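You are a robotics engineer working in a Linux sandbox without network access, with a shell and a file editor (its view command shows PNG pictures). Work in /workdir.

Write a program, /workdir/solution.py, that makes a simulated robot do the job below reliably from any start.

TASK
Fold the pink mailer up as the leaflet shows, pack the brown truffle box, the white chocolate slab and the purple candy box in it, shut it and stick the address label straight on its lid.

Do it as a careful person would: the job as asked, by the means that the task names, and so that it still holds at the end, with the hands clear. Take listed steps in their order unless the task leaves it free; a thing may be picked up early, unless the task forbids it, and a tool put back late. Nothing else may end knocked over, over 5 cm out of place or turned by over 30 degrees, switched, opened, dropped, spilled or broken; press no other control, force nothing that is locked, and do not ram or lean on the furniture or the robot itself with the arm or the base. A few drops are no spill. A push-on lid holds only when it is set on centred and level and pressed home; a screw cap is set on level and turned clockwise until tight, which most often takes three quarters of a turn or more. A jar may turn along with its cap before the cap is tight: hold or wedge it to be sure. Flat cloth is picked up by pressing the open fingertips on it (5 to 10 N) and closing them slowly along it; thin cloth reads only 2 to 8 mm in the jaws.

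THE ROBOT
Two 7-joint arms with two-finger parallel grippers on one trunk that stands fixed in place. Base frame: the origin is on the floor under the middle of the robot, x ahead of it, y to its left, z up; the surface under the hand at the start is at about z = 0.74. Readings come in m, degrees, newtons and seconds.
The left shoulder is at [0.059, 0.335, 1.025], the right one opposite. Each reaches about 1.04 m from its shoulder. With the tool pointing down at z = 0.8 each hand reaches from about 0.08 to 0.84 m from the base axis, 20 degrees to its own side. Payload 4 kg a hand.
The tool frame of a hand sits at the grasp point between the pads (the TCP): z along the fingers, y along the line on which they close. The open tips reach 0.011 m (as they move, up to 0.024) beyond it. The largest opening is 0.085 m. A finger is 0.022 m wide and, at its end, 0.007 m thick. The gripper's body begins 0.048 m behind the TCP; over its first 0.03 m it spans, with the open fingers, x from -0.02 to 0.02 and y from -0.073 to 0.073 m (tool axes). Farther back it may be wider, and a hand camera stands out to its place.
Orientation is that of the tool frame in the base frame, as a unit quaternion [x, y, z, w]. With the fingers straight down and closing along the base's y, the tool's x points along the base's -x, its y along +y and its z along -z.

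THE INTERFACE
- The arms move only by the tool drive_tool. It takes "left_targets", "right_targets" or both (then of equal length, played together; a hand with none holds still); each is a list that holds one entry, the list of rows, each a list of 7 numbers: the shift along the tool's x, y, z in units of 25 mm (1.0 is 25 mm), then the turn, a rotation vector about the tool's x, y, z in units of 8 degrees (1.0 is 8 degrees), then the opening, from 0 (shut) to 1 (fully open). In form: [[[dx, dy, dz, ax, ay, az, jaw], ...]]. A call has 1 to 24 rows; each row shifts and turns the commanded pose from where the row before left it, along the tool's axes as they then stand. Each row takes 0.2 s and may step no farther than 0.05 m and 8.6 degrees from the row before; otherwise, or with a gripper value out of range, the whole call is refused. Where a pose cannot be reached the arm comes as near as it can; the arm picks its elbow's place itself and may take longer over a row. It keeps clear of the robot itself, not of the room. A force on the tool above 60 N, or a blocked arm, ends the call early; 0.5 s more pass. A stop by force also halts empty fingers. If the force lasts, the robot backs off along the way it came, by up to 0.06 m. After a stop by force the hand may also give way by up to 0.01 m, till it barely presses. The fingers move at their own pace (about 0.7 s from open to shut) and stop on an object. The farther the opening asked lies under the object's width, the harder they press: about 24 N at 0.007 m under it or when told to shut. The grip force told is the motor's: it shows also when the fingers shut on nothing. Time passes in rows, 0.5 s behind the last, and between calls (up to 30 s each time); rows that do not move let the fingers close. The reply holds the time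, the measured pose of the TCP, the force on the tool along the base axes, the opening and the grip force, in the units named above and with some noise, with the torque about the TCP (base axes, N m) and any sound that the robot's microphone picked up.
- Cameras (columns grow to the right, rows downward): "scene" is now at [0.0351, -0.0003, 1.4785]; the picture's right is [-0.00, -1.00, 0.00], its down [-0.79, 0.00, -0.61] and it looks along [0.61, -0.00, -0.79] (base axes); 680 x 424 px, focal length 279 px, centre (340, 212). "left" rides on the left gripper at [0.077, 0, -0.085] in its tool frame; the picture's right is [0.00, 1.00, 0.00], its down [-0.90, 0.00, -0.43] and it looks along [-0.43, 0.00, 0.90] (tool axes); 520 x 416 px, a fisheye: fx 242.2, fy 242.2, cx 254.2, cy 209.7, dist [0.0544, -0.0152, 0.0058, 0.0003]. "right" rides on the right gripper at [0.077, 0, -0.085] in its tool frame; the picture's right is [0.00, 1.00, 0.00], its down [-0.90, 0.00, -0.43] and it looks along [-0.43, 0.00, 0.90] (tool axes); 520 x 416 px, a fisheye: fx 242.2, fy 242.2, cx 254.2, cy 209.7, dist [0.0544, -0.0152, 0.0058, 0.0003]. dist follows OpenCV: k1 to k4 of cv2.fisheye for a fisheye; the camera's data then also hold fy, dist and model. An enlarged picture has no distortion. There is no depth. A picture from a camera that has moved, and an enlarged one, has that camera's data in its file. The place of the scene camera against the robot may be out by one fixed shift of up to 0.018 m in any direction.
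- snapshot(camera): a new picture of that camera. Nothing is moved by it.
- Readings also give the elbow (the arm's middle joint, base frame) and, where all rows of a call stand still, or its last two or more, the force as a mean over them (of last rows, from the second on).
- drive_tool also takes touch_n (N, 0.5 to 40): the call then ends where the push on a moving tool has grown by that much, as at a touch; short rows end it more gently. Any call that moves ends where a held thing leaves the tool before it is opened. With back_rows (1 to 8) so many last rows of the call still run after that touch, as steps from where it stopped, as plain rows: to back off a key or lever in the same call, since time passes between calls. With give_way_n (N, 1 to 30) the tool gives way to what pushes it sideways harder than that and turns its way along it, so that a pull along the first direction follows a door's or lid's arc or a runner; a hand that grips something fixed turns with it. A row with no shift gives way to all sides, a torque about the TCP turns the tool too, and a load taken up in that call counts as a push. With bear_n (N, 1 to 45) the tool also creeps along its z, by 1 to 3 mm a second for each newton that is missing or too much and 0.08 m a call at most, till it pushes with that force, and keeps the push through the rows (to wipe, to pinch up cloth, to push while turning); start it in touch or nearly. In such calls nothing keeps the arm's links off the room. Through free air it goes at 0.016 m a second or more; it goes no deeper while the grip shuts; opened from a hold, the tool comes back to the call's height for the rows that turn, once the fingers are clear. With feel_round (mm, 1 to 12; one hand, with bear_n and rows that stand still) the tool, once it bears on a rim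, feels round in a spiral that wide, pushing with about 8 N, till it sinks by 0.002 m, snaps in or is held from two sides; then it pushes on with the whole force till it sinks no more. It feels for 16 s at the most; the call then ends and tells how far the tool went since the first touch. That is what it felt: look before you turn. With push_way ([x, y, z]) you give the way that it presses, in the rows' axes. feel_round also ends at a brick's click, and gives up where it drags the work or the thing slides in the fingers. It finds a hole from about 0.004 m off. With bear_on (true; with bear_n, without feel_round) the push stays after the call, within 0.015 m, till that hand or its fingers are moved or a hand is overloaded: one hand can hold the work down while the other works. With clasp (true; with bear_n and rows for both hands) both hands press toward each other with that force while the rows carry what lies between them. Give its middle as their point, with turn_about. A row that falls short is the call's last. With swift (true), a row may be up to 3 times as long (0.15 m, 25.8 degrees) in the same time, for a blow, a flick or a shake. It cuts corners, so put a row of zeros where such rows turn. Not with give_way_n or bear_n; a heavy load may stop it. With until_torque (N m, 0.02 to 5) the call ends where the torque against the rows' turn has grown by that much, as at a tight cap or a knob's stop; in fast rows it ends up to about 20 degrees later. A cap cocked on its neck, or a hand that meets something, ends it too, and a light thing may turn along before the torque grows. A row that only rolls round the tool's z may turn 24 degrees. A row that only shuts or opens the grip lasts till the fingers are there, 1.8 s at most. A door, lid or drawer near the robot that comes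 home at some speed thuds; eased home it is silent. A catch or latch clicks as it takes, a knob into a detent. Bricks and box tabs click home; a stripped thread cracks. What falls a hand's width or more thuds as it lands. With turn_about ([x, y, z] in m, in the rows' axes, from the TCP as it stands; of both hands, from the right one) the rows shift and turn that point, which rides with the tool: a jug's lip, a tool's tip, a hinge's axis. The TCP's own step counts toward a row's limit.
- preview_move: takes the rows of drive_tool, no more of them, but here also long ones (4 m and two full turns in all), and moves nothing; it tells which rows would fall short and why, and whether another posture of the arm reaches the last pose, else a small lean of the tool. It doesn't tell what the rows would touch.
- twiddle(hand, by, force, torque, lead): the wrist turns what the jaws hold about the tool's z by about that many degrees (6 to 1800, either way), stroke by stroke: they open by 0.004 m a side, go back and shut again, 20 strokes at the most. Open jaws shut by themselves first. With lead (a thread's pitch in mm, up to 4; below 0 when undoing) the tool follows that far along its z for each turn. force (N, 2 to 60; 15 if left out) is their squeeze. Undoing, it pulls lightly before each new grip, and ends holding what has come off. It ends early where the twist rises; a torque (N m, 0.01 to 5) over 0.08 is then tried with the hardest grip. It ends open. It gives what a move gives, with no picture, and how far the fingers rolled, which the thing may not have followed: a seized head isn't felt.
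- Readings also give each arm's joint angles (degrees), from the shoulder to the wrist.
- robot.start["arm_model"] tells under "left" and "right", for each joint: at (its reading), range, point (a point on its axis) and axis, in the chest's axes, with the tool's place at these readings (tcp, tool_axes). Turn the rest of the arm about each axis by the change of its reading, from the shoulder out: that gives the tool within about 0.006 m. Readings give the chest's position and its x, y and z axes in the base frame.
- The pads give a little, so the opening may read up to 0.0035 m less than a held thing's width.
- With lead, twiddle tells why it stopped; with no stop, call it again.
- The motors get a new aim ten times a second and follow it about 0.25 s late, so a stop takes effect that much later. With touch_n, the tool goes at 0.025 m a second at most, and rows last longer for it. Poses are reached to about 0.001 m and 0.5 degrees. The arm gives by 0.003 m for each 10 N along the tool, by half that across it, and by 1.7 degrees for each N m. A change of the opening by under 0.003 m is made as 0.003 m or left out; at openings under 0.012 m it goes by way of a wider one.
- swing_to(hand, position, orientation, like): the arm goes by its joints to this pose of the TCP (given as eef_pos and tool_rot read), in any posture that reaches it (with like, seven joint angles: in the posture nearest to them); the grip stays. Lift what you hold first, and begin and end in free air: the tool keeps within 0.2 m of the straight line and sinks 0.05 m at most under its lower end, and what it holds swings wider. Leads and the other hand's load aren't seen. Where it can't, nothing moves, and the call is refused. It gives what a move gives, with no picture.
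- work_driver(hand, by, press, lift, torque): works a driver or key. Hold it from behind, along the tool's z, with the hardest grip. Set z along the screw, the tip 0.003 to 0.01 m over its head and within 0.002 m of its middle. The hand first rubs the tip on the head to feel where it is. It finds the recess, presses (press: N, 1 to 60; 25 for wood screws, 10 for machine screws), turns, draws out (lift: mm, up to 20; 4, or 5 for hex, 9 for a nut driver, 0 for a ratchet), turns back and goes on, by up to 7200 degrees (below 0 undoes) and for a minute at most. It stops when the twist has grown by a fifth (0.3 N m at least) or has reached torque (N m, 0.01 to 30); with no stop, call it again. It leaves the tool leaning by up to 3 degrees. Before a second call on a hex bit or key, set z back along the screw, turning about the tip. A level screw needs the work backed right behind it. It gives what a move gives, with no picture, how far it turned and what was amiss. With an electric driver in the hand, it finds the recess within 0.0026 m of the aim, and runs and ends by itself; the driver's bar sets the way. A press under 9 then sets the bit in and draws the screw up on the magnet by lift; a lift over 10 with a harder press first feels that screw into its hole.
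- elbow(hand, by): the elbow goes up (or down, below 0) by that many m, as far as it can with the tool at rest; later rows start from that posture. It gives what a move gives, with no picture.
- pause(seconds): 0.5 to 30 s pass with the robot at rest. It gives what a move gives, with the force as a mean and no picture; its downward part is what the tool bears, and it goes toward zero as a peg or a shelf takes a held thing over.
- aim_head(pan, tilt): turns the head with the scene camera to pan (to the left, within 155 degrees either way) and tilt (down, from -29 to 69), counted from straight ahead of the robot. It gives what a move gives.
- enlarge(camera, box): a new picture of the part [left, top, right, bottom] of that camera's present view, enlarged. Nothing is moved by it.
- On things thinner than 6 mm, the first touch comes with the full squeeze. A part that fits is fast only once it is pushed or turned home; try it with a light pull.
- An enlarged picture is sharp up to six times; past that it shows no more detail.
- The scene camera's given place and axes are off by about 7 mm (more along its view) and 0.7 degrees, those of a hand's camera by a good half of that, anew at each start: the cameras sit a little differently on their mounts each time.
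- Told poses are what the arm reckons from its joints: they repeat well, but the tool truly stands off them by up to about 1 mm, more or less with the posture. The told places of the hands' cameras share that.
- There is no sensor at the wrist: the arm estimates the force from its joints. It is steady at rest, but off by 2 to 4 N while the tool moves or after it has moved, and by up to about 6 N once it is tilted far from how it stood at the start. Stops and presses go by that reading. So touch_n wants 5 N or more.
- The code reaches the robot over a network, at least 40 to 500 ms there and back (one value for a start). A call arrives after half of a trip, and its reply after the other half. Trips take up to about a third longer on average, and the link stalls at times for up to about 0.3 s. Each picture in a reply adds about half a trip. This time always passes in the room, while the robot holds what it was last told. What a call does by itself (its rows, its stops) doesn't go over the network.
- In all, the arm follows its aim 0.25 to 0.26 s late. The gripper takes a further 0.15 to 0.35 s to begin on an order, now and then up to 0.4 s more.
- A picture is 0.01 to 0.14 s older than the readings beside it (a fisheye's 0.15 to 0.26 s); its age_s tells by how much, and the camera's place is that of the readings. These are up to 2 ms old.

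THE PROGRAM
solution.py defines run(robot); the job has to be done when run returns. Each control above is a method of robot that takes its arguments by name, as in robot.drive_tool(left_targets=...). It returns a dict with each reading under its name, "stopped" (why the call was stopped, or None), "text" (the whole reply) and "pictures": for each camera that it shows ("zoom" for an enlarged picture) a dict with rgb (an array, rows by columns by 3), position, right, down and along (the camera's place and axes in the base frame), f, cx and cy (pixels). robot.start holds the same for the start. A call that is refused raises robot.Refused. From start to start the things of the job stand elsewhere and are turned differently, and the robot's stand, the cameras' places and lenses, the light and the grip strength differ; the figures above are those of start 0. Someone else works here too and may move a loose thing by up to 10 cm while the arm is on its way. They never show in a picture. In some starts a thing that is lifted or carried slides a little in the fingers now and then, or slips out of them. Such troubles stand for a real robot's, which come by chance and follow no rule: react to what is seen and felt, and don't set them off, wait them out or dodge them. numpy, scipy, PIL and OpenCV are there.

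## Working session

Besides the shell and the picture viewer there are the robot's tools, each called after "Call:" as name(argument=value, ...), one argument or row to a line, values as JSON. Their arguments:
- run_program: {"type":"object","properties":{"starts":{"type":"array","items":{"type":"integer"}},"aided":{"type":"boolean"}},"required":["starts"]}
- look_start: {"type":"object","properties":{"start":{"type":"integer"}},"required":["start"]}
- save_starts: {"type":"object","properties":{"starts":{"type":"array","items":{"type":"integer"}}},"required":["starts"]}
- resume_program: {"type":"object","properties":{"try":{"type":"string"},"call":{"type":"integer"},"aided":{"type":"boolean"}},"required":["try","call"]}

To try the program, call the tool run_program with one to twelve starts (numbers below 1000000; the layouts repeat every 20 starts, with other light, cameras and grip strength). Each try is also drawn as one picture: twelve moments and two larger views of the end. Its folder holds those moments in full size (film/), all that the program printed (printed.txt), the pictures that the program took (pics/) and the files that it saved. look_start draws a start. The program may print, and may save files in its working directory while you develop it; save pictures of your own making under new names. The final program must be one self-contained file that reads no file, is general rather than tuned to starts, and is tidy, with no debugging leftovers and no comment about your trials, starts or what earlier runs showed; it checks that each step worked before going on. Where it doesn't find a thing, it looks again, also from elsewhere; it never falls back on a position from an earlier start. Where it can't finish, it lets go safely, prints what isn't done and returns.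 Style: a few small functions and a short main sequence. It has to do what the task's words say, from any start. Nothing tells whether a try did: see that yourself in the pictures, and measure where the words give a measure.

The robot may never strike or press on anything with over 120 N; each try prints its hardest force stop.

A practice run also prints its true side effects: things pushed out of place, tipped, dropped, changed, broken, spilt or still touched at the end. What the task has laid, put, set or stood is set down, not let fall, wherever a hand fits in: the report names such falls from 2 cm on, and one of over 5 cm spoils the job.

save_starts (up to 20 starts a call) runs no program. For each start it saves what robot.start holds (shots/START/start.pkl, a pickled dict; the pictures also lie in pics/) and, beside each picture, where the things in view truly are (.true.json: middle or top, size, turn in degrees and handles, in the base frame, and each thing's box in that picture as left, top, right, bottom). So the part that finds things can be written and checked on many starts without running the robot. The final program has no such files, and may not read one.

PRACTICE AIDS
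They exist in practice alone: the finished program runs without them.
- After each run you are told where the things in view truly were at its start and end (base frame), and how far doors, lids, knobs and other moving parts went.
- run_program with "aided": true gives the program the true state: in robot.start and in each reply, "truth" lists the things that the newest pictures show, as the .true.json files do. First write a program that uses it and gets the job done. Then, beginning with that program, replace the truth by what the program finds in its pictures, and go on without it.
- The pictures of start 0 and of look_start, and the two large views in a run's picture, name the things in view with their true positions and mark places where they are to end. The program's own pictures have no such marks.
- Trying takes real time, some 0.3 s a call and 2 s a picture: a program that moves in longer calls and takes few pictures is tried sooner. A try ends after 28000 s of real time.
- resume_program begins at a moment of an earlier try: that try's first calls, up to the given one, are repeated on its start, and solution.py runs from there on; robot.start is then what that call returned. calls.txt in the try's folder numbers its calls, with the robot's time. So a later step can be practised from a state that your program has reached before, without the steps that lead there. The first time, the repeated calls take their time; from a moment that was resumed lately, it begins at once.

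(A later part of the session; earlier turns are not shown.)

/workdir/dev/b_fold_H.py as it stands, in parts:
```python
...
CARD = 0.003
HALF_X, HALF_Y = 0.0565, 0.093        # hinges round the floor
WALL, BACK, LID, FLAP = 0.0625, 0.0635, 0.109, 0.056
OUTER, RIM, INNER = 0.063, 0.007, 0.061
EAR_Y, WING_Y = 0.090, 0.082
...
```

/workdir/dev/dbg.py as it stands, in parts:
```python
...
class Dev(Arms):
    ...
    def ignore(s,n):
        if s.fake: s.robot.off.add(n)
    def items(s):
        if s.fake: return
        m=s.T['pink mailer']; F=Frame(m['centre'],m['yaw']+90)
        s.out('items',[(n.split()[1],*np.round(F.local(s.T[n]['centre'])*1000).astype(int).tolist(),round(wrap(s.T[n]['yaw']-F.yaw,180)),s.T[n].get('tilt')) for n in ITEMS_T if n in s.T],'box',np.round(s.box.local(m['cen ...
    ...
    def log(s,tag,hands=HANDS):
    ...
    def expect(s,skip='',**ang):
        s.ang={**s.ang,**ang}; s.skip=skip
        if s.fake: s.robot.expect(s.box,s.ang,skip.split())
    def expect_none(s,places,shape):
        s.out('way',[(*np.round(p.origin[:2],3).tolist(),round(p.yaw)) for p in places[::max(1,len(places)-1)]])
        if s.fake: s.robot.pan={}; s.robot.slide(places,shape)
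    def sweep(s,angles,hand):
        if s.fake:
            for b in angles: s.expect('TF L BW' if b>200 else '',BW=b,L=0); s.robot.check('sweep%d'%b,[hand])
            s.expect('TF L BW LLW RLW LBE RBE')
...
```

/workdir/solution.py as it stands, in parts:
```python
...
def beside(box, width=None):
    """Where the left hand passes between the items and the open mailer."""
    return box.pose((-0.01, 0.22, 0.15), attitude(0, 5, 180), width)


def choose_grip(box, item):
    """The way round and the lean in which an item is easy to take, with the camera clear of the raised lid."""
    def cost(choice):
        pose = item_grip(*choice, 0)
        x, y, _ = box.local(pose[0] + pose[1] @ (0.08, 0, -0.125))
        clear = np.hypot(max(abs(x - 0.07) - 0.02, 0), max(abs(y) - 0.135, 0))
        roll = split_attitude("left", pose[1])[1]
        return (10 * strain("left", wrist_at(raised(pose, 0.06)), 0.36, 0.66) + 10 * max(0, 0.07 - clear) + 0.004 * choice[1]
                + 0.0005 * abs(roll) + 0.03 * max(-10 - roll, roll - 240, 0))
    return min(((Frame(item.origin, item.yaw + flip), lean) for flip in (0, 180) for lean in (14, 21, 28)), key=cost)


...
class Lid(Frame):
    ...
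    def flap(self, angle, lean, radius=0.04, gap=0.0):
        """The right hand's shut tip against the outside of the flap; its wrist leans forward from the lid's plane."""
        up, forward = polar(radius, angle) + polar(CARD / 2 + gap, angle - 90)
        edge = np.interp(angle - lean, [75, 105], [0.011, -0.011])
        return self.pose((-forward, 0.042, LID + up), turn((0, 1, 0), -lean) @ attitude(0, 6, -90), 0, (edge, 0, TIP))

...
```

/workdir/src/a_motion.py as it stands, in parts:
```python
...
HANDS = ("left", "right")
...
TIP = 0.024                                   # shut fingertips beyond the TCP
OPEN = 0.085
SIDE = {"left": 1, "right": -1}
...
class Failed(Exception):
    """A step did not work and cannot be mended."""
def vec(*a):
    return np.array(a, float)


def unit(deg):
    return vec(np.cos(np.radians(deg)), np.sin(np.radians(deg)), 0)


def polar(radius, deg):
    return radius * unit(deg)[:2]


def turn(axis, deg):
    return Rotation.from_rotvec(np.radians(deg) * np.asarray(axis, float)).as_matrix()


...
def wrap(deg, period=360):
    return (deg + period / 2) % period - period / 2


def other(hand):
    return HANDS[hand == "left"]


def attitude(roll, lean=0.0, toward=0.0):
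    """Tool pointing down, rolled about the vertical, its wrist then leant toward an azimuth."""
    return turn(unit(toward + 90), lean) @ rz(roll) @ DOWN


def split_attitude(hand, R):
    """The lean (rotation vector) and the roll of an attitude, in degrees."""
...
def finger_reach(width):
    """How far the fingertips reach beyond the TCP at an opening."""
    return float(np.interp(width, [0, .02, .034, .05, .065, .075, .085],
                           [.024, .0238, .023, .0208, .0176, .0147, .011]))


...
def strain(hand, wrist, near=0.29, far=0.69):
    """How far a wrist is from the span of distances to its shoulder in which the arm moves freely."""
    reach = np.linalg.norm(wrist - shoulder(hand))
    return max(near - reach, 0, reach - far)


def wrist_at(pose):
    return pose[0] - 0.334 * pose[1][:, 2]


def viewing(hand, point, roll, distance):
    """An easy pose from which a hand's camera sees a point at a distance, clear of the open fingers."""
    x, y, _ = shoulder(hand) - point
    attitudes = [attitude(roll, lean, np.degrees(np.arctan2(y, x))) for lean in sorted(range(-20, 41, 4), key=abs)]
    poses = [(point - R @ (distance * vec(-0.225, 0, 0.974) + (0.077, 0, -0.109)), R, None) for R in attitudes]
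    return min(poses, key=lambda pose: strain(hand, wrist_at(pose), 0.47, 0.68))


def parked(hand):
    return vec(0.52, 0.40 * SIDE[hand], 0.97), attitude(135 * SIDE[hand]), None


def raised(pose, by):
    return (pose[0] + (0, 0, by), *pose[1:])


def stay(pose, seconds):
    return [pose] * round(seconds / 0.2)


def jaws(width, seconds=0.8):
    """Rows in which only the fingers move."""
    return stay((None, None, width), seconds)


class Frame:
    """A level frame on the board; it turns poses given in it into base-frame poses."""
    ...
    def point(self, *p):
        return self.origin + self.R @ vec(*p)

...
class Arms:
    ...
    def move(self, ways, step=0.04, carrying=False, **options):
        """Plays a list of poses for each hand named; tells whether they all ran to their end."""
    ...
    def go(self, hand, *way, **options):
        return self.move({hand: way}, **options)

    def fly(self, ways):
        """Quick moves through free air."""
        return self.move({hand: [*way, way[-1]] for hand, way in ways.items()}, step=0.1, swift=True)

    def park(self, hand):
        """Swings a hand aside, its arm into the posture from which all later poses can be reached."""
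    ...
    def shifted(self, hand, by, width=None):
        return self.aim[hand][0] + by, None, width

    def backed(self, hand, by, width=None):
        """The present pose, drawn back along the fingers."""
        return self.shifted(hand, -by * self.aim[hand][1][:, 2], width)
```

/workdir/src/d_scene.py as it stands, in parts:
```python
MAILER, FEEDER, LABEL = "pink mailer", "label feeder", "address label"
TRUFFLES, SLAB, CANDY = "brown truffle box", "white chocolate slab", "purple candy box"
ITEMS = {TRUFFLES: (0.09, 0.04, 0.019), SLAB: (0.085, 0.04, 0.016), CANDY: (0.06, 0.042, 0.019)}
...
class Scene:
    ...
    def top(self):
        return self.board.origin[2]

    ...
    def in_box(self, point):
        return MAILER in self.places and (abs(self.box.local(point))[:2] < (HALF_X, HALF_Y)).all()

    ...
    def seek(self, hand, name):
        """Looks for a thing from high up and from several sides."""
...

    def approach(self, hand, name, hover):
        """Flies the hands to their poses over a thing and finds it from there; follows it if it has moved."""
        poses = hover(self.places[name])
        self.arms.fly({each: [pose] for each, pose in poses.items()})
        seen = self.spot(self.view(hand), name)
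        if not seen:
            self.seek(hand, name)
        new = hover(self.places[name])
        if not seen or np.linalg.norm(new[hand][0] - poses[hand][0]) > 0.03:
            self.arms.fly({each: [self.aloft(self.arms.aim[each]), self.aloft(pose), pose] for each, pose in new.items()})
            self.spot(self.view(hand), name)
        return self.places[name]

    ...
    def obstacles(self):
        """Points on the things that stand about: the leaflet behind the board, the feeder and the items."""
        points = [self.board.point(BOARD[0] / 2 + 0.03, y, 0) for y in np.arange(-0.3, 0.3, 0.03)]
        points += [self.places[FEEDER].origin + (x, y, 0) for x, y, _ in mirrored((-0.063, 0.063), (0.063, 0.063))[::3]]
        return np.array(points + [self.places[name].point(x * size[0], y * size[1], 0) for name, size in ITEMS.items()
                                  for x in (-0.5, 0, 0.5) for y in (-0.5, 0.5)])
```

```bash
cd /workdir && python3 - <<'EOF'
p='src/d_scene.py'; s=open(p).read()
s=s.replace('''    def approach(self, hand, name, hover):
        """Flies the hands to their poses over a thing and finds it from there; follows it if it has moved."""
        poses = hover(self.places[name])
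        self.arms.fly({each: [pose] for each, pose in poses.items()})
''','''    def approach(self, hand, name, hover, *via):
        """Flies the hands to their poses over a thing, which one of them then finds; follows it if it has moved."""
        poses = hover(self.places[name])
        self.arms.fly({each: [*via * (each == hand), pose] for each, pose in poses.items()})
''')
open(p,'w').write(s)
EOF
cat > src/e_fold.py <<'EOF'


SCOOP = 0.05                          # opening while one finger works on an edge
HOME = Frame((0, 0, 0), 0)

# Room that the card, and a hand at work on it, take on the board: rectangles (x0, y0, x1, y1).
BLANK = [(-0.1, -0.14, 0.116, 0.14), (-0.057, -0.227, 0.057, 0.227), (0.12, -0.135, 0.21, 0.135),
         (0.2, -0.078, 0.285, 0.078)]
FLAP_ROOM = BLANK + [(0.28, 0.03, 0.335, 0.06), (-0.16, -0.12, -0.1, 0.0)]
SIDE_ROOM = {"left": [(-0.057, -0.227, 0.057, 0.227), (-0.035, 0.2, -0.005, 0.278), (-0.11, 0.09, 0.11, 0.19),
                      (0.03, -0.24, 0.13, -0.09)],
             "right": [(-0.057, -0.227, 0.057, 0.1), (-0.05, -0.36, 0.01, -0.2), (-0.11, -0.31, 0.13, -0.09)]}


class Hinge(Frame):
    """A level crease: x runs out along the flat panel; lean is outward, roll is +-90 (jaws across it)."""

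    def __init__(self, box, x, y, outward, roll):
        super().__init__(box.point(x, y, CARD / 2), box.yaw + outward)
        self.roll = roll

    def at(self, xz, lean, width, spot=(0, 0, TIP)):
        return self.pose((xz[0], 0, xz[1]), attitude(self.roll, lean), width, spot)

    def pad(self, xz, lean, depth=0.0, width=SCOOP, finger=1):
        """The pad of the outer finger (or the inner one, -1) at xz, that far up from its tip."""
        return self.at(xz, lean, width, (0, -finger * np.sign(self.roll) * width / 2, finger_reach(width) - depth))

    def pinch(self, angle, radius=0.03, width=0.0, base=(0, 0)):
        return self.at(base + polar(radius, angle), 90 - angle, width)

    def behind(self, angle, lean, gap=0.0, radius=0.05):
        """The shut fingertip against the outside of the panel, when that stands at this angle."""
        back, up = (np.interp(angle, [90, 170], ends) for ends in ([0.0075, 0.002], [0.005, 0.001]))
        return self.at(polar(radius, angle) + polar(back + gap, angle - 90), lean, 0, (0, 0, TIP - up))


def roomy(scene, shape, x, y, yaw, turns=(0,), poses=()):
    """The place near a wanted one where a shape keeps clear of the things about and the hands reach their poses."""
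    things, shape, middle = scene.obstacles(), np.array(shape), scene.board.origin[0]

    def cost(box):
        local = box.local(things)[:, None, :2]
        clear = np.maximum(shape[:, :2] - local, local - shape[:, 2:]).max(axis=2).min()
        wrists = [(hand, box.point(*pose[0]), box.point(*wrist_at(pose))) for hand, pose in poses]
        short = sum(strain(hand, wrist) + 3 * max(0, middle - 0.212 - tip[0]) + max(0, wrist[0] - middle - 0.2)
                    for hand, tip, wrist in wrists)
        return np.linalg.norm(box.origin[:2] - (x, y)) + 0.002 * abs(box.yaw - yaw) + 4 * short - 12 * min(clear, 0.012)
    shifts = np.arange(-0.1, 0.101, 0.01)
    return min((Frame((x + dx, y + dy, scene.top), yaw + by) for dx in shifts for dy in shifts for by in turns), key=cost)


def way_to(scene, shape, goal):
    """Places by which the mailer slides and turns to a goal."""
    box = scene.box
    count = int(abs(goal.yaw - box.yaw) / 15) + 2
    return [roomy(scene, shape, *(box.origin + t * (goal.origin - box.origin))[:2], box.yaw + t * (goal.yaw - box.yaw))
            for t in np.arange(1, count) / count] + [goal]


def lift_edge(arms, hand, hinge, length, push, holds):
    """Pushes on a flat panel's edge and takes it up by friction, which leaves it bent up."""
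    floor, reach = -CARD / 2 - 0.001, length - push
    start = hinge.pad((length + 0.007, floor), 8)
    arms.move({hand: [raised(start, z) for z in (0.03, 0.009, 0.003, 0)],
               **{holder: [raised(pose, z) for z in (0.012, 0.002, -0.008)] for holder, pose in holds.items()}})
    arms.go(hand, hinge.pad((reach, floor), 8),
            *[hinge.pad(polar(reach, t) * (1, 1.05) - (0, CARD / 2), 8) for t in (5, 10, 16, 23, 30, 37, 44, 51)], step=0.007)
    arms.log("lift")  #dev


def scoop(arms, hand, hinge, length, angle):
    """Gets a finger under a lifted panel, raises it to an angle and pinches it."""
    lean = max(90 - angle - 2, 20)
    under = [hinge.pad(polar(length - 0.0025, t), max(min(lean, 78 - t), 90 - angle - 2), np.interp(t, [20, 70], [0.014, 0.026]))
             for t in np.linspace(20, angle - 12, 2 + (angle > 60) * 3)]
    arms.go(hand, hinge.pad((length - 0.011, 0.044), 14), hinge.pad((length + 0.008, 0.028), (14 + lean) / 2),
            hinge.pad((length + 0.005, 0.006), lean), *under,
            hinge.pinch(angle, length - 0.028, 0.02), *stay(hinge.pinch(angle, length - 0.028), 0.6), step=0.02)
    arms.log("pinch")  #dev


def take_edge(arms, scene, hand, panel, crease, length, push, angle, holds=lambda box: {}):
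    """Takes a flat panel up by its edge into a pinch, while the other hand holds the card down."""
    def hover(box):
        return {hand: raised(Hinge(box, *crease).pad((length + 0.007, 0), 8), 0.1),
                **{holder: raised(pose, 0.09) for holder, pose in holds(box).items()}}
    for more in (0, 0.003, 0.006, 0):
        box = scene.approach(hand, MAILER, hover)
        lift_edge(arms, hand, Hinge(box, *crease), length, push + more, holds(box))
        scoop(arms, hand, Hinge(box, *crease), length, angle)
        if arms.holds(hand, CARD):
            return box
        arms.go(hand, arms.backed(hand, 0.05, SCOOP))
        scene.folds[panel] = (12, 15)
    raise Failed(f"no hold on the mailer's {panel} panel")


def side_hold(box):
    """The right hand's shut tip on the near side panel, leaning out, and toward the lid if it is short of room."""
    poses = [box.pose((-0.015, 0.15, 0), attitude(-90, lean, toward), 0) for lean, toward in ((26, 90), (28, 70), (31, 55))]
    return {"right": min(poses, key=lambda pose: strain("right", wrist_at(pose)))}


def swung_lid(box, wall, lid, flap):
    """The hand that pinches the flap, for angles of the back wall, the lid and the flap."""
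    return Hinge(box, HALF_X, 0.05, 0, 90).pinch(wall + lid + flap, FLAP - 0.028, 0, polar(BACK, wall) + polar(LID, wall + lid))


def front_grip(box, angle=90, width=0.0, back=0.0):
    """The right hand on the front wall, on its own side of the notch and leaning to that side."""
    R = turn((0, 1, 0), angle - 90) @ attitude(-90, 23, -90)
    x, z = polar(0.038, angle)
    return box.pose(vec(-HALF_X - x, -0.048, z + CARD / 2) - back * R[:, 2], R, width)


def side_grip(box, hand="left", width=0.0, x=-0.025, z=0.026, lean=12):
    """A hand astride the double wall on its side."""
    return box.pose((x, SIDE[hand] * (HALF_Y - RIM / 2), z), attitude(0, lean, 180), width)


def side_crease(hand, y=HALF_Y):
    return -0.02, SIDE[hand] * y, 90 * SIDE[hand], -90 * SIDE[hand]


def front_crease(box):
    """The hand that best reaches the flat front wall, and how it meets that wall's crease."""
    hand = min(HANDS[::-1], key=lambda hand: strain(hand, wrist_at(Hinge(box, -HALF_X, 0, 180, 90).pad((WALL, 0), 20)))
               + 0.01 * (hand == "right" and not -20 < box.yaw < 120))
    roll = min((-90, 90), key=lambda roll: max(abs(yaw + 180 + roll - 360 * (hand == "right" or roll > 0) - 150 * SIDE[hand])
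                                               for yaw in (box.yaw, 90)))
    return hand, (-HALF_X, 0.03 * SIDE[hand], 180, roll)


def raise_front(arms, scene):
    """Raises the front wall, and by it turns the blank till its lid lies to the left."""
    hand, crease = front_crease(scene.box)
    holder = other(hand)

    def holds(box):
        toward = box.yaw + np.clip(wrap(90 * SIDE[holder] - box.yaw), -90, 90)
        return {holder: (box.point(0.01, crease[1], 0) + 0.01 * unit(toward), attitude(toward, 47, toward), 0)}

    def pinch(box, angle, width=0.0):
        return Hinge(box, *crease).pinch(angle, WALL - 0.028, width)
    arms.expect("FW LFE RFE")  #dev
    if hand == "left":
        arms.fly({"right": [parked("right")]})
    box = take_edge(arms, scene, hand, "front", crease, WALL, 0.011, 76, holds)
    arms.fly({holder: [arms.backed(holder, 0.06), parked(holder)]})
    poses = [("left", swung_lid(HOME, 92, 10, -2)), ("right", HOME.pose((-0.015, 0.15, 0), attitude(-90, 28, 70))),
             ("right", front_grip(HOME, 62, 0, 0.06)), (hand, pinch(HOME, 88))]
    goal = roomy(scene, FLAP_ROOM, 0.55, scene.board.origin[1] - 0.06, 90, (-30, -20, -10, 0, 10, 20), poses)
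    places = way_to(scene, BLANK, goal)
    arms.expect_none(places, BLANK)  #dev
    arms.go(hand, pinch(box, 104), *[pinch(place, 104) for place in places], *stay(pinch(goal, 104), 2.6 - 0.4 * len(places)),
            pinch(goal, 88), *jaws(0.03), raised(pinch(goal, 88, 0.03), 0.06), step=0.03)
    scene.places[MAILER], scene.folds["front"] = Frame(goal.point(0.012, 0, 0), goal.yaw), (57, 8)
    arms.log("turned")  #dev
    arms.expect("", FW=57)  #dev
    scene.approach("left", MAILER, lambda box: {"left": viewing("left", box.point(0.1, 0, 0), box.yaw + 90, 0.32),
                                                "right": raised(side_hold(box)["right"], 0.1) if hand == "left" else parked("right")})
    if abs(scene.box.yaw - goal.yaw) > 25:
        raise Failed("the mailer slipped while it was turned")


def crease_back(arms, back):
    """Presses the back wall so far over that it springs back upright."""
    def behind(angle, gap=0.0):
        return back.behind(angle, np.interp(angle, [60, 90, 140, 170], [64, 52, 26, 10]), gap, np.interp(angle, [70, 125], [0.059, 0.05]))
    arms.sweep(range(60, 171, 10), "right")  #dev
    arms.go("left", back.at((0.17, 0.095), 63, 0), behind(55, 0.01), *[behind(t) for t in (*range(60, 140, 10), *range(140, 169, 4))])
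    arms.log("peak")  #dev
    arms.go("left", *[behind(t) for t in np.linspace(168, 178, 7)], *stay(behind(178), 3.4))
    arms.log("held")  #dev
    arms.go("left", *[behind(t) for t in np.linspace(178, 90, 7)[1:]], back.at((0.08, 0.08), 50, 0))
    arms.log("rest")  #dev
    arms.expect("", BW=90, L=0, FW=50, LBE=-42, RBE=-42)  #dev


def raise_back(arms, scene):
    """Takes the lid up by its flap, then creases the back wall."""
    arms.expect("TF L BW LLW RLW LBE RBE", FW=60)  #dev
    box = take_edge(arms, scene, "left", "flap", (HALF_X + BACK + LID, 0.05, 0, 90), FLAP, 0.012, 48, side_hold)
    back = Hinge(box, HALF_X, 0.05, 0, 90)
    arms.go("left", *[swung_lid(box, 92 * t, 10 * min(1, 4 * t), 48 - 50 * t) for t in np.linspace(0, 1, 13)[1:]],
            *stay(swung_lid(box, 92, 10, -2), 2.0))
    arms.log("swing")  #dev
    arms.sweep((60, 75, 92), "right")  #dev
    arms.go("left", *[swung_lid(box, wall, 10, 0) for wall in (82, 73, 64)], *jaws(0.03))
    arms.expect("", BW=56, TF=10)  #dev
    arms.fly({"left": [arms.backed("left", 0.05), back.at((0.23, 0.2), 45, 0), back.at((0.19, 0.12), 60, 0)]})
    scene.folds.update({"back": (91, 6), "lid": (0, 2), "flap": (11, 6), "left back ear": (-38, 15), "right back ear": (-38, 15)})
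    for attempt in range(2):
        crease_back(arms, back)
        scene.approach("left", MAILER, lambda box: {"left": box.pose((0.24, 0.06, 0.16), attitude(90, 25, 0), 0)})
        if scene.angles["back"] > 80:
            return arms.park("left")
    raise Failed("the back wall does not stay up")


def slide_for(arms, scene, worker, grip):
    """Slides the box in one hand's grip to where the other hand has room to work."""
    side, hand = SIDE[worker], other(worker)
    poses = [(hand, grip(HOME)), (worker, HOME.pose((0.02, 0.06 * side, 0.02), attitude(0, 34, 145 * side))),
             (worker, HOME.pose((-0.09, 0.12 * side, 0.02), attitude(0, 20, 90 * side))),
             (worker, HOME.pose((-0.02, 0.08 * side, 0.1), attitude(0, 14, -90 * side))), (worker, side_grip(HOME, worker, 0, 0.03, 0.02, 40))]
    goal = roomy(scene, SIDE_ROOM[worker], 0.45, scene.board.origin[1] + 0.04 - 0.045 * side, 3 * side, (0, 9 * side, -6 * side), poses)
    shape = BLANK[:2] if worker == "left" else SIDE_ROOM[worker][:1]
    places = way_to(scene, shape, goal)
    arms.expect_none(places, shape)  #dev
    arms.go(hand, *[grip(place) for place in places], raised(grip(goal), -0.009), step=0.03)
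    scene.places[MAILER] = goal
    arms.log("carried")  #dev


def release(arms, box, hand):
    """Opens a hand that holds a wall and takes it up and out to its side."""
    side = SIDE[hand]
    arms.expect("FW LFE LBE RFE RBE LOW LWT LIW ROW RWT RIW")  #dev
    arms.go(hand, arms.shifted(hand, (0, 0, 0.009)), *jaws(0.025, 0.6), arms.backed(hand, 0.04), arms.backed(hand, 0.085))
    arms.fly({hand: [box.pose((-0.04, 0.18 * side, 0.13), attitude(20 * side, 20, 100 * side), 0)]})


def take_front(arms, scene):
    """Pinches the front wall, stands it up and turns the box by it till the lid is at the far side."""
    for attempt in range(3):
        box = scene.approach("right", MAILER, lambda box: {"right": front_grip(box, 62, 0.04, 0.09)}, arms.backed("right", 0.07))
        angle = np.clip(scene.angles["front"] + 4, 54, 80)
        arms.expect("FW")  #dev
        arms.go("right", front_grip(box, angle, 0.04, 0.045), front_grip(box, angle, 0.04), *stay(front_grip(box, angle), 1.0))
        arms.log("pinch")  #dev
        if arms.holds("right", CARD):
            slide_for(arms, scene, "left", front_grip)
        if arms.holds("right", CARD):
            return scene.folds.update({"front": (89, 1), "back": (86, 5)})
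        arms.go("right", *jaws(0.04))
    raise Failed("no hold on the front wall")


def take_side(arms, scene):
    """Takes the box over by its finished left wall and makes room for the right hand."""
    arms.expect("FW LOW LWT LIW LFE LBE RFE RBE")  #dev
    arms.go("left", *stay(side_grip(scene.box), 0.8))
    arms.log("astride")  #dev
    if not arms.holds("left", DOUBLE):
        raise Failed("no hold on the left wall")
    release(arms, scene.box, "right")
    slide_for(arms, scene, "right", side_grip)


def fold_ears(arms, scene, hand):
    """Turns in the two ears on a hand's side, each so far that it springs back to a right angle."""
    side = SIDE[hand]

    def behind(end, angle):
        along, across = turn((0, 0, end * side), angle) @ (0, side, 0), turn((0, 0, end * side), angle) @ (end, 0, 0)
        c, s = np.abs(unit(angle)[:2])
        p = vec(end * HALF_X, side * EAR_Y, 0.023) + np.interp(angle, [30, 80], [0.043, 0.038]) * along
        lean, toward = (np.interp(angle, [70, 110, 160], v) for v in ([44, 38, 34], [92, 125, 145])) if end > 0 else (20, 90)
        return scene.box.pose(p + (CARD / 2 + 0.011 * c + 0.0065 * s) * across, attitude(12 * side, lean, toward * side), 0, (0, 0, TIP - 0.004))

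    def at(x, y, z, lean, toward=90, roll=12):
        return scene.box.pose((x, y * side, z), attitude(roll * side, lean, toward * side), 0)
    c = hand[0].upper()  #dev
    arms.expect("FW", FW=90)  #dev
    scene.approach(hand, MAILER, lambda box: {hand: at(0.04, 0.2, 0.14, 30, 90, 25)})
    arms.go(hand, at(0.115, 0.16, 0.1, 40, 85), at(0.115, 0.125, 0.065, 43, 85), at(0.115, 0.11, 0.022, 43, 85))
    arms.expect(f"FW {c}BE")  #dev
    arms.go(hand, *[behind(1, t) for t in np.linspace(-20, 172, 10)])
    arms.log("ear", [hand])  #dev
    arms.go(hand, *stay(behind(1, 168), 2.6), *[behind(1, t) for t in (120, 90, 60)], at(0, 0.16, 0.045, 25), at(-0.1, 0.165, 0.035, 20))
    arms.expect(f"FW {c}FE", **{c + "BE": 88})  #dev
    arms.go(hand, *[behind(-1, t) for t in np.linspace(-35, 160, 10)])
    arms.log("ear", [hand])  #dev
    arms.go(hand, *stay(behind(-1, 160), 2.2), *[behind(-1, t) for t in (120, 90, 60)], at(0, 0.15, 0.05, 22))
    arms.expect("FW", **{c + "FE": 88})  #dev
    arms.log("eared", [hand])  #dev
    scene.folds.update({hand + " front ear": (88, 4), hand + " back ear": (88, 4)})


def raise_side(arms, scene, hand):
    """Takes a side panel up by its edge and creases its outer wall."""
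    c = hand[0].upper()  #dev
    arms.expect(f"FW {c}IW {c}WT {c}OW")  #dev
    box = take_edge(arms, scene, hand, hand + " inner", side_crease(hand, HALF_Y + OUTER + RIM), INNER, 0.009, 48)

    def swung(wall, panel):
        return Hinge(box, *side_crease(hand)).pinch(panel, INNER - 0.028, 0, polar(OUTER + RIM - 0.004 * min(1, wall / 30), wall))
    arms.go(hand, *[swung(t, np.interp(t, [0, 45, 90], [48, 82, 94])) for t in np.linspace(0, 88, 11)[1:]],
            *stay(swung(88, 94), 1.0), swung(75, 86), swung(60, 76), *jaws(0.03))
    arms.log("up", [hand])  #dev
    arms.go(hand, arms.backed(hand, 0.045))
    arms.expect(f"FW {c}IW", **{c + "OW": 52, c + "IW": 18})  #dev
    scene.folds.update({hand + " outer": (52, 8), hand + " inner": (17, 8)})


def straighten_back(arms, scene):
    """Nudges the back wall upright: while it leans out, its ear stands in the way of the side wall's rim."""
    def finger(x, y, z, lean=58, toward=72):
        return scene.box.pose((x, y, z), attitude(0, lean, toward), 0, (0.011, 0, TIP))
    way = [finger(0.04, 0.21, 0.16, 35, 80), finger(0.1, 0.16, 0.13), finger(0.09, 0.075, 0.105)]
    arms.expect("FW", BW=81)  #dev
    arms.fly({"left": way})
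    arms.expect("FW L")  #dev
    arms.go("left", *stay(finger(HALF_X + 0.0055, 0.075, 0.105), 0.6), step=0.006)
    arms.log("nudged", ["left"])  #dev
    arms.expect("FW L", BW=88)  #dev
    arms.fly({"left": way[::-1]})
    scene.folds["back"] = (87, 3)


def roll_side(arms, box, hand):
    """Rolls a raised side wall over the ears and squeezes it; tells whether it lies double."""
    outer = Hinge(box, *side_crease(hand))
    c = hand[0].upper()  #dev
    arms.go(hand, outer.at((0.1, 0.14), 20, 0), outer.at((0.12, 0.07), 45, 0), outer.behind(35, 52, 0.008))
    arms.expect(f"FW {c}IW {c}WT {c}OW {c}FE")  #dev

    def inner_pad(*way):
        return [outer.pad((x, z), lean, 0, width, -1) for x, z, lean, width in way]
    arms.go(hand, *[outer.behind(t, np.interp(t, [40, 90], [52, 20])) for t in (45, 55, 65, 75, 85, 90)],
            *inner_pad((0.007, 0.06, 22, 0.012), (0.007, 0.066, 22, 0.03), (0.007, 0.072, 22, 0.045), (0.007, 0.076, 22, 0.05),
                       (0.007, 0.078, 22, 0.05)))
    arms.log("outer", [hand])  #dev
    arms.go(hand, *inner_pad((-0.008, 0.088, 26, 0.05), (-0.025, 0.088, 30, 0.05), (-0.038, 0.076, 30, 0.05),
                             (-0.042, 0.062, 22, 0.049), (-0.041, 0.044, 13, 0.045), (-0.036, 0.027, 5, 0.039),
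                             (-0.032, 0.014, 0, 0.035)), step=0.01)
    arms.log("down", [hand])  #dev
    for start in (0.035, 0.026, 0.022):
        # the fingers rise as they shut, which lifts the tabs over the floor
        arms.go(hand, *[outer.at((0.002 - max(width, 0.011) / 2, z), 0, width) for width, z in
                        zip(np.linspace(start, 0, 7), np.linspace(0.014, 0.028, 7))], outer.at((-RIM / 2, 0.028), 0, 0),
                *stay(outer.at((-RIM / 2, 0.021), 0, 0), 0.4))
        arms.log("squeeze", [hand])  #dev
        if arms.holds(hand, DOUBLE - 0.001):
            return True
        arms.go(hand, *jaws(0.028, 0.6), outer.at((-0.012, 0.014), 0, 0.028))
    return False


def latch_side(arms, box, hand):
    """Guides the rolled wall between the fingers and presses on its rim with the palm; tells whether both tabs click."""
    def leant(z, width):
        return side_grip(box, hand, width, 0.03, z, 40)
    c = hand[0].upper()  #dev
    arms.expect(f"FW {c}IW {c}WT {c}OW {c}FE {c}BE", **{c + "OW": 90, c + "IW": 90, c + "WT": 90})  #dev
    arms.go(hand, *jaws(0.015, 0.4), side_grip(box, hand, 0.015, 0.005, 0.026, 20))
    for width, depth in ((0.0095, 0.001), (0.0095, -0.005), (0.0088, -0.006), (0.0099, -0.006), (0.008, -0.006)):
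        if arms.clicks >= 2:
            break
        arms.go(hand, *stay(leant(0.028, 0.015), 0.6), *stay(leant(0.026, width), 0.8),
                *[leant(z, width) for z in np.linspace(0.016, depth, 5)], leant(depth, width))
        arms.log("palm", [hand])  #dev
        arms.clicks += 2 * arms.fake  #dev
    arms.go(hand, leant(0.024, None), *jaws(0.025, 0.4), side_grip(box, hand, 0.025))
    return arms.clicks >= 2


def fold_side(arms, scene, hand):
    """Folds one side wall over its ears and locks it; leaves the hand astride it."""
    arms.clicks = 0
    fold_ears(arms, scene, hand)
    raise_side(arms, scene, hand)
    if hand == "left":
        straighten_back(arms, scene)
    box = scene.approach(hand, MAILER, lambda box: {hand: Hinge(box, *side_crease(hand)).at((0.1, 0.14), 20, 0)})
    for attempt in range(3):
        if roll_side(arms, box, hand) and latch_side(arms, box, hand):
            scene.folds.update({f"{hand} {panel}": (90, 0) for panel in ("outer", "rim", "inner", "front ear", "back ear")})
            return scene.folds.update({"front": (89.5, 0), "back": (89, 1)})
        arms.go(hand, *jaws(0.03, 0.6), arms.shifted(hand, (0, 0, 0.11)))
    raise Failed(f"the {hand} wall does not lock")


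def fold_box(arms, scene):
    raise_front(arms, scene)
    raise_back(arms, scene)
    take_front(arms, scene)
    fold_side(arms, scene, "left")
    take_side(arms, scene)
    fold_side(arms, scene, "right")
    release(arms, scene.box, "right")
    arms.fly({"right": [parked("right")]})
    goal = Frame((0.47, scene.board.origin[1], scene.top), 0)
    arms.expect_none([goal], [(-0.06, -0.135, 0.06, 0.135)])  #dev
    arms.go("left", side_grip(scene.box), side_grip(goal), raised(side_grip(goal), -0.009), step=0.03)
    scene.places[MAILER] = goal
    release(arms, goal, "left")
    arms.log("folded")  #dev
EOF
cat > src/f_pack.py <<'EOF'


ITEM_X = 0.005                        # the items lie side by side across the mailer, clear of where the flap goes in
CLEAR_OF_TUCKS = (-0.048, -0.081), (0.06, 0.063)


def item_grip(item, lean, width, up=0.0):
    """The left hand astride an item, its fingertips just over what that lies on."""
    height = 0.0012 + 0.011 * np.sin(np.radians(lean))
    return item.pose((0, 0, height + up), attitude(0, lean, 180), width, (0, 0, finger_reach(0.04)))


def beside(box, width=None):
    """Where the left hand passes between the items and the open mailer."""
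    return box.pose((-0.01, 0.22, 0.15), attitude(0, 5, 180), width)


def look_in(scene, *via):
    """Looks into the open mailer; gives that view."""
    scene.approach("left", MAILER, lambda box: {"left": box.pose((-0.02, 0, 0.16), attitude(0, 12, 180), OPEN)}, *via)
    return scene.view("left")


def choose_grip(box, item):
    """The way round and the lean in which an item is easy to take, with the camera clear of the raised lid."""
    def cost(choice):
        pose = item_grip(*choice, 0)
        x, y, _ = box.local(pose[0] + pose[1] @ (0.08, 0, -0.125))
        clear = np.hypot(max(abs(x - 0.07) - 0.02, 0), max(abs(y) - 0.135, 0))
        roll = split_attitude("left", pose[1])[1]
        return (10 * strain("left", wrist_at(raised(pose, 0.06)), 0.36, 0.66) + 10 * max(0, 0.07 - clear) + 0.004 * choice[1]
                + 0.0005 * abs(roll) + 0.03 * max(-10 - roll, roll - 240, 0))
    return min(((Frame(item.origin, item.yaw + flip), lean) for flip in (0, 180) for lean in (14, 21, 28)), key=cost)


def take_item(arms, scene, name):
    """Picks an item up across its width; gives the hand's lean if it holds it."""
    width = ITEMS[name][1]
    scene.places[name], lean = choose_grip(scene.box, scene.places[name])
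    arms.expect("")  #dev
    item = scene.approach("left", name, lambda item: {"left": item_grip(item, lean, OPEN, 0.12)}, beside(scene.box, OPEN))
    arms.ignore(name)  #dev
    if arms.go("left", item_grip(item, lean, width + 0.014, 0.028)) and arms.go("left", item_grip(item, lean, None), touch_n=10):
        arms.go("left", *jaws(width - 0.008, 1.0))
        arms.log("took", ["left"])  #dev
        if arms.holds("left", width) and arms.go("left", *[item_grip(item, lean, None, up) for up in (0.005, 0.02, 0.12)], carrying=True):
            return lean
    arms.go("left", *jaws(width + 0.014, 0.4), item_grip(item, lean, None, 0.12))


def put_item(arms, scene, name, lean, y):
    """Sets the held item down on the mailer's floor; tells whether it was held all the way."""
    width = ITEMS[name][1]
    if not arms.go("left", beside(scene.box), carrying=True):
        return False
    box = scene.approach("left", MAILER, lambda box: {"left": beside(box)})
    spot = Frame(box.point(ITEM_X, y, CARD), box.yaw)
    over = box.pose((-0.02, 0.1, 0.13), attitude(0, lean, 180))
    if not (arms.holds("left", width) and arms.go("left", over, *[item_grip(spot, lean, None, up) for up in (0.09, 0.05, 0.025)], carrying=True)):
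        return False
    arms.go("left", item_grip(spot, lean, None, -0.001), touch_n=8, carrying=True)
    arms.log("set", ["left"])  #dev
    held = arms.holds("left", width)
    arms.go("left", *jaws(width + 0.007), item_grip(spot, lean, None, 0.035))
    return held


def push_item(arms, box, name, y):
    """Pushes an item from near the middle of the floor out to one side."""
    def finger(y, z):
        return box.pose((ITEM_X, y, z), attitude(0, 14, 180), 0)
    side = np.sign(y)
    arms.go("left", *stay(finger(-0.018 * side, 0.04), 0.6), finger(-0.018 * side, 0.009))
    arms.go("left", finger(y - side * (ITEMS[name][1] / 2 + 0.0085), 0.009), finger(0.01 * side, 0.012), finger(0, 0.04), step=0.012)


def drag_item(arms, box, item, y):
    """Drags an item over the mailer's floor, and straightens it, with a fingertip on its top."""
    start = box.local(item.origin)
    grip = np.clip(start, (-0.025, -0.056, 0), (0.025, 0.056, 0))
    twist, toward = np.clip(wrap(item.yaw - box.yaw, 180), -30, 30) / 2, -150 * np.sign(max(grip[1], y, key=abs) + 1e-9)

    def finger(p, z, roll):
        return box.pose((*p[:2], z), attitude(roll, 20, toward), 0)
    arms.go("left", *stay(finger(grip / 2, 0.14, twist), 0.6), finger(grip, 0.06, twist), finger(grip, 0.035, twist))
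    arms.go("left", finger(grip, 0.015, twist), touch_n=6)
    z, end = box.local(arms.aim["left"][0])[2] - 0.006, grip + (ITEM_X, y, 0) - start
    arms.log("on item", ["left"])  #dev
    arms.go("left", finger(grip, z, twist), finger(end, z, -twist), finger(end, 0.04, -twist), step=0.012)


def rising(arms, box):
    """The way up from inside the mailer, or from beside it."""
    return arms.shifted("left", (0, 0, max(0, 0.14 - box.local(arms.aim["left"][0])[2])))


def pack_item(arms, scene, name, y):
    """Brings an item into the mailer, to a place across its floor."""
    for attempt in range(5):
        lean = take_item(arms, scene, name)
        if lean and put_item(arms, scene, name, lean, 0.018 * np.sign(y)) and y:
            push_item(arms, scene.box, name, y)
        outside = scene.box.local(arms.aim["left"][0])[1] > 0.23
        if not scene.spot(look_in(scene, rising(arms, scene.box), *[beside(scene.box)] * outside), name):
            scene.seek("left", name)
        arms.items()  #dev
        if scene.in_box(scene.places[name].origin):
            return shift_item(arms, scene, name, y, 0.008)
    raise Failed(f"the {name} cannot be got into the mailer")


def shift_item(arms, scene, name, y, tolerance):
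    """Drags a packed item till it lies straight and near enough to a place."""
    for attempt in range(3):
        item = scene.places[name]
        if abs(scene.box.local(item.origin)[:2] - (ITEM_X, y)).max() < tolerance and abs(wrap(item.yaw - scene.box.yaw, 180)) < 10:
            return
        drag_item(arms, scene.box, item, y)
        arms.placed(name, y)  #dev
        scene.spot(look_in(scene, rising(arms, scene.box)), name)
        arms.items()  #dev


def in_the_way(scene, name):
    """Whether a packed item lies where a wing or the flap has to go."""
    corners = scene.box.local([scene.places[name].point(*vec(x, y, 0) * ITEMS[name]) for x in (-0.5, 0.5) for y in (-0.5, 0.5)])
    return (corners[:, :2] < CLEAR_OF_TUCKS[0]).any() or (corners[:, :2] > CLEAR_OF_TUCKS[1]).any()


def pack(arms, scene):
    look_in(scene)
    for name, y in ((TRUFFLES, -0.057), (SLAB, 0.057), (CANDY, 0)):
        arms.goal = y  #dev
        pack_item(arms, scene, name, y)
    for attempt in range(3):
        view = scene.view("left")
        for name in ITEMS:
            scene.spot(view, name)
        astray = [(name, y) for name, y in ((SLAB, 0.035), (TRUFFLES, -0.055), (CANDY, -0.008)) if in_the_way(scene, name)]
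        if not astray:
            return
        shift_item(arms, scene, *astray[0], 0.005 / (1 + attempt))
    raise Failed("the items lie in the way of the lid")
EOF
```

```text
(no output)
```

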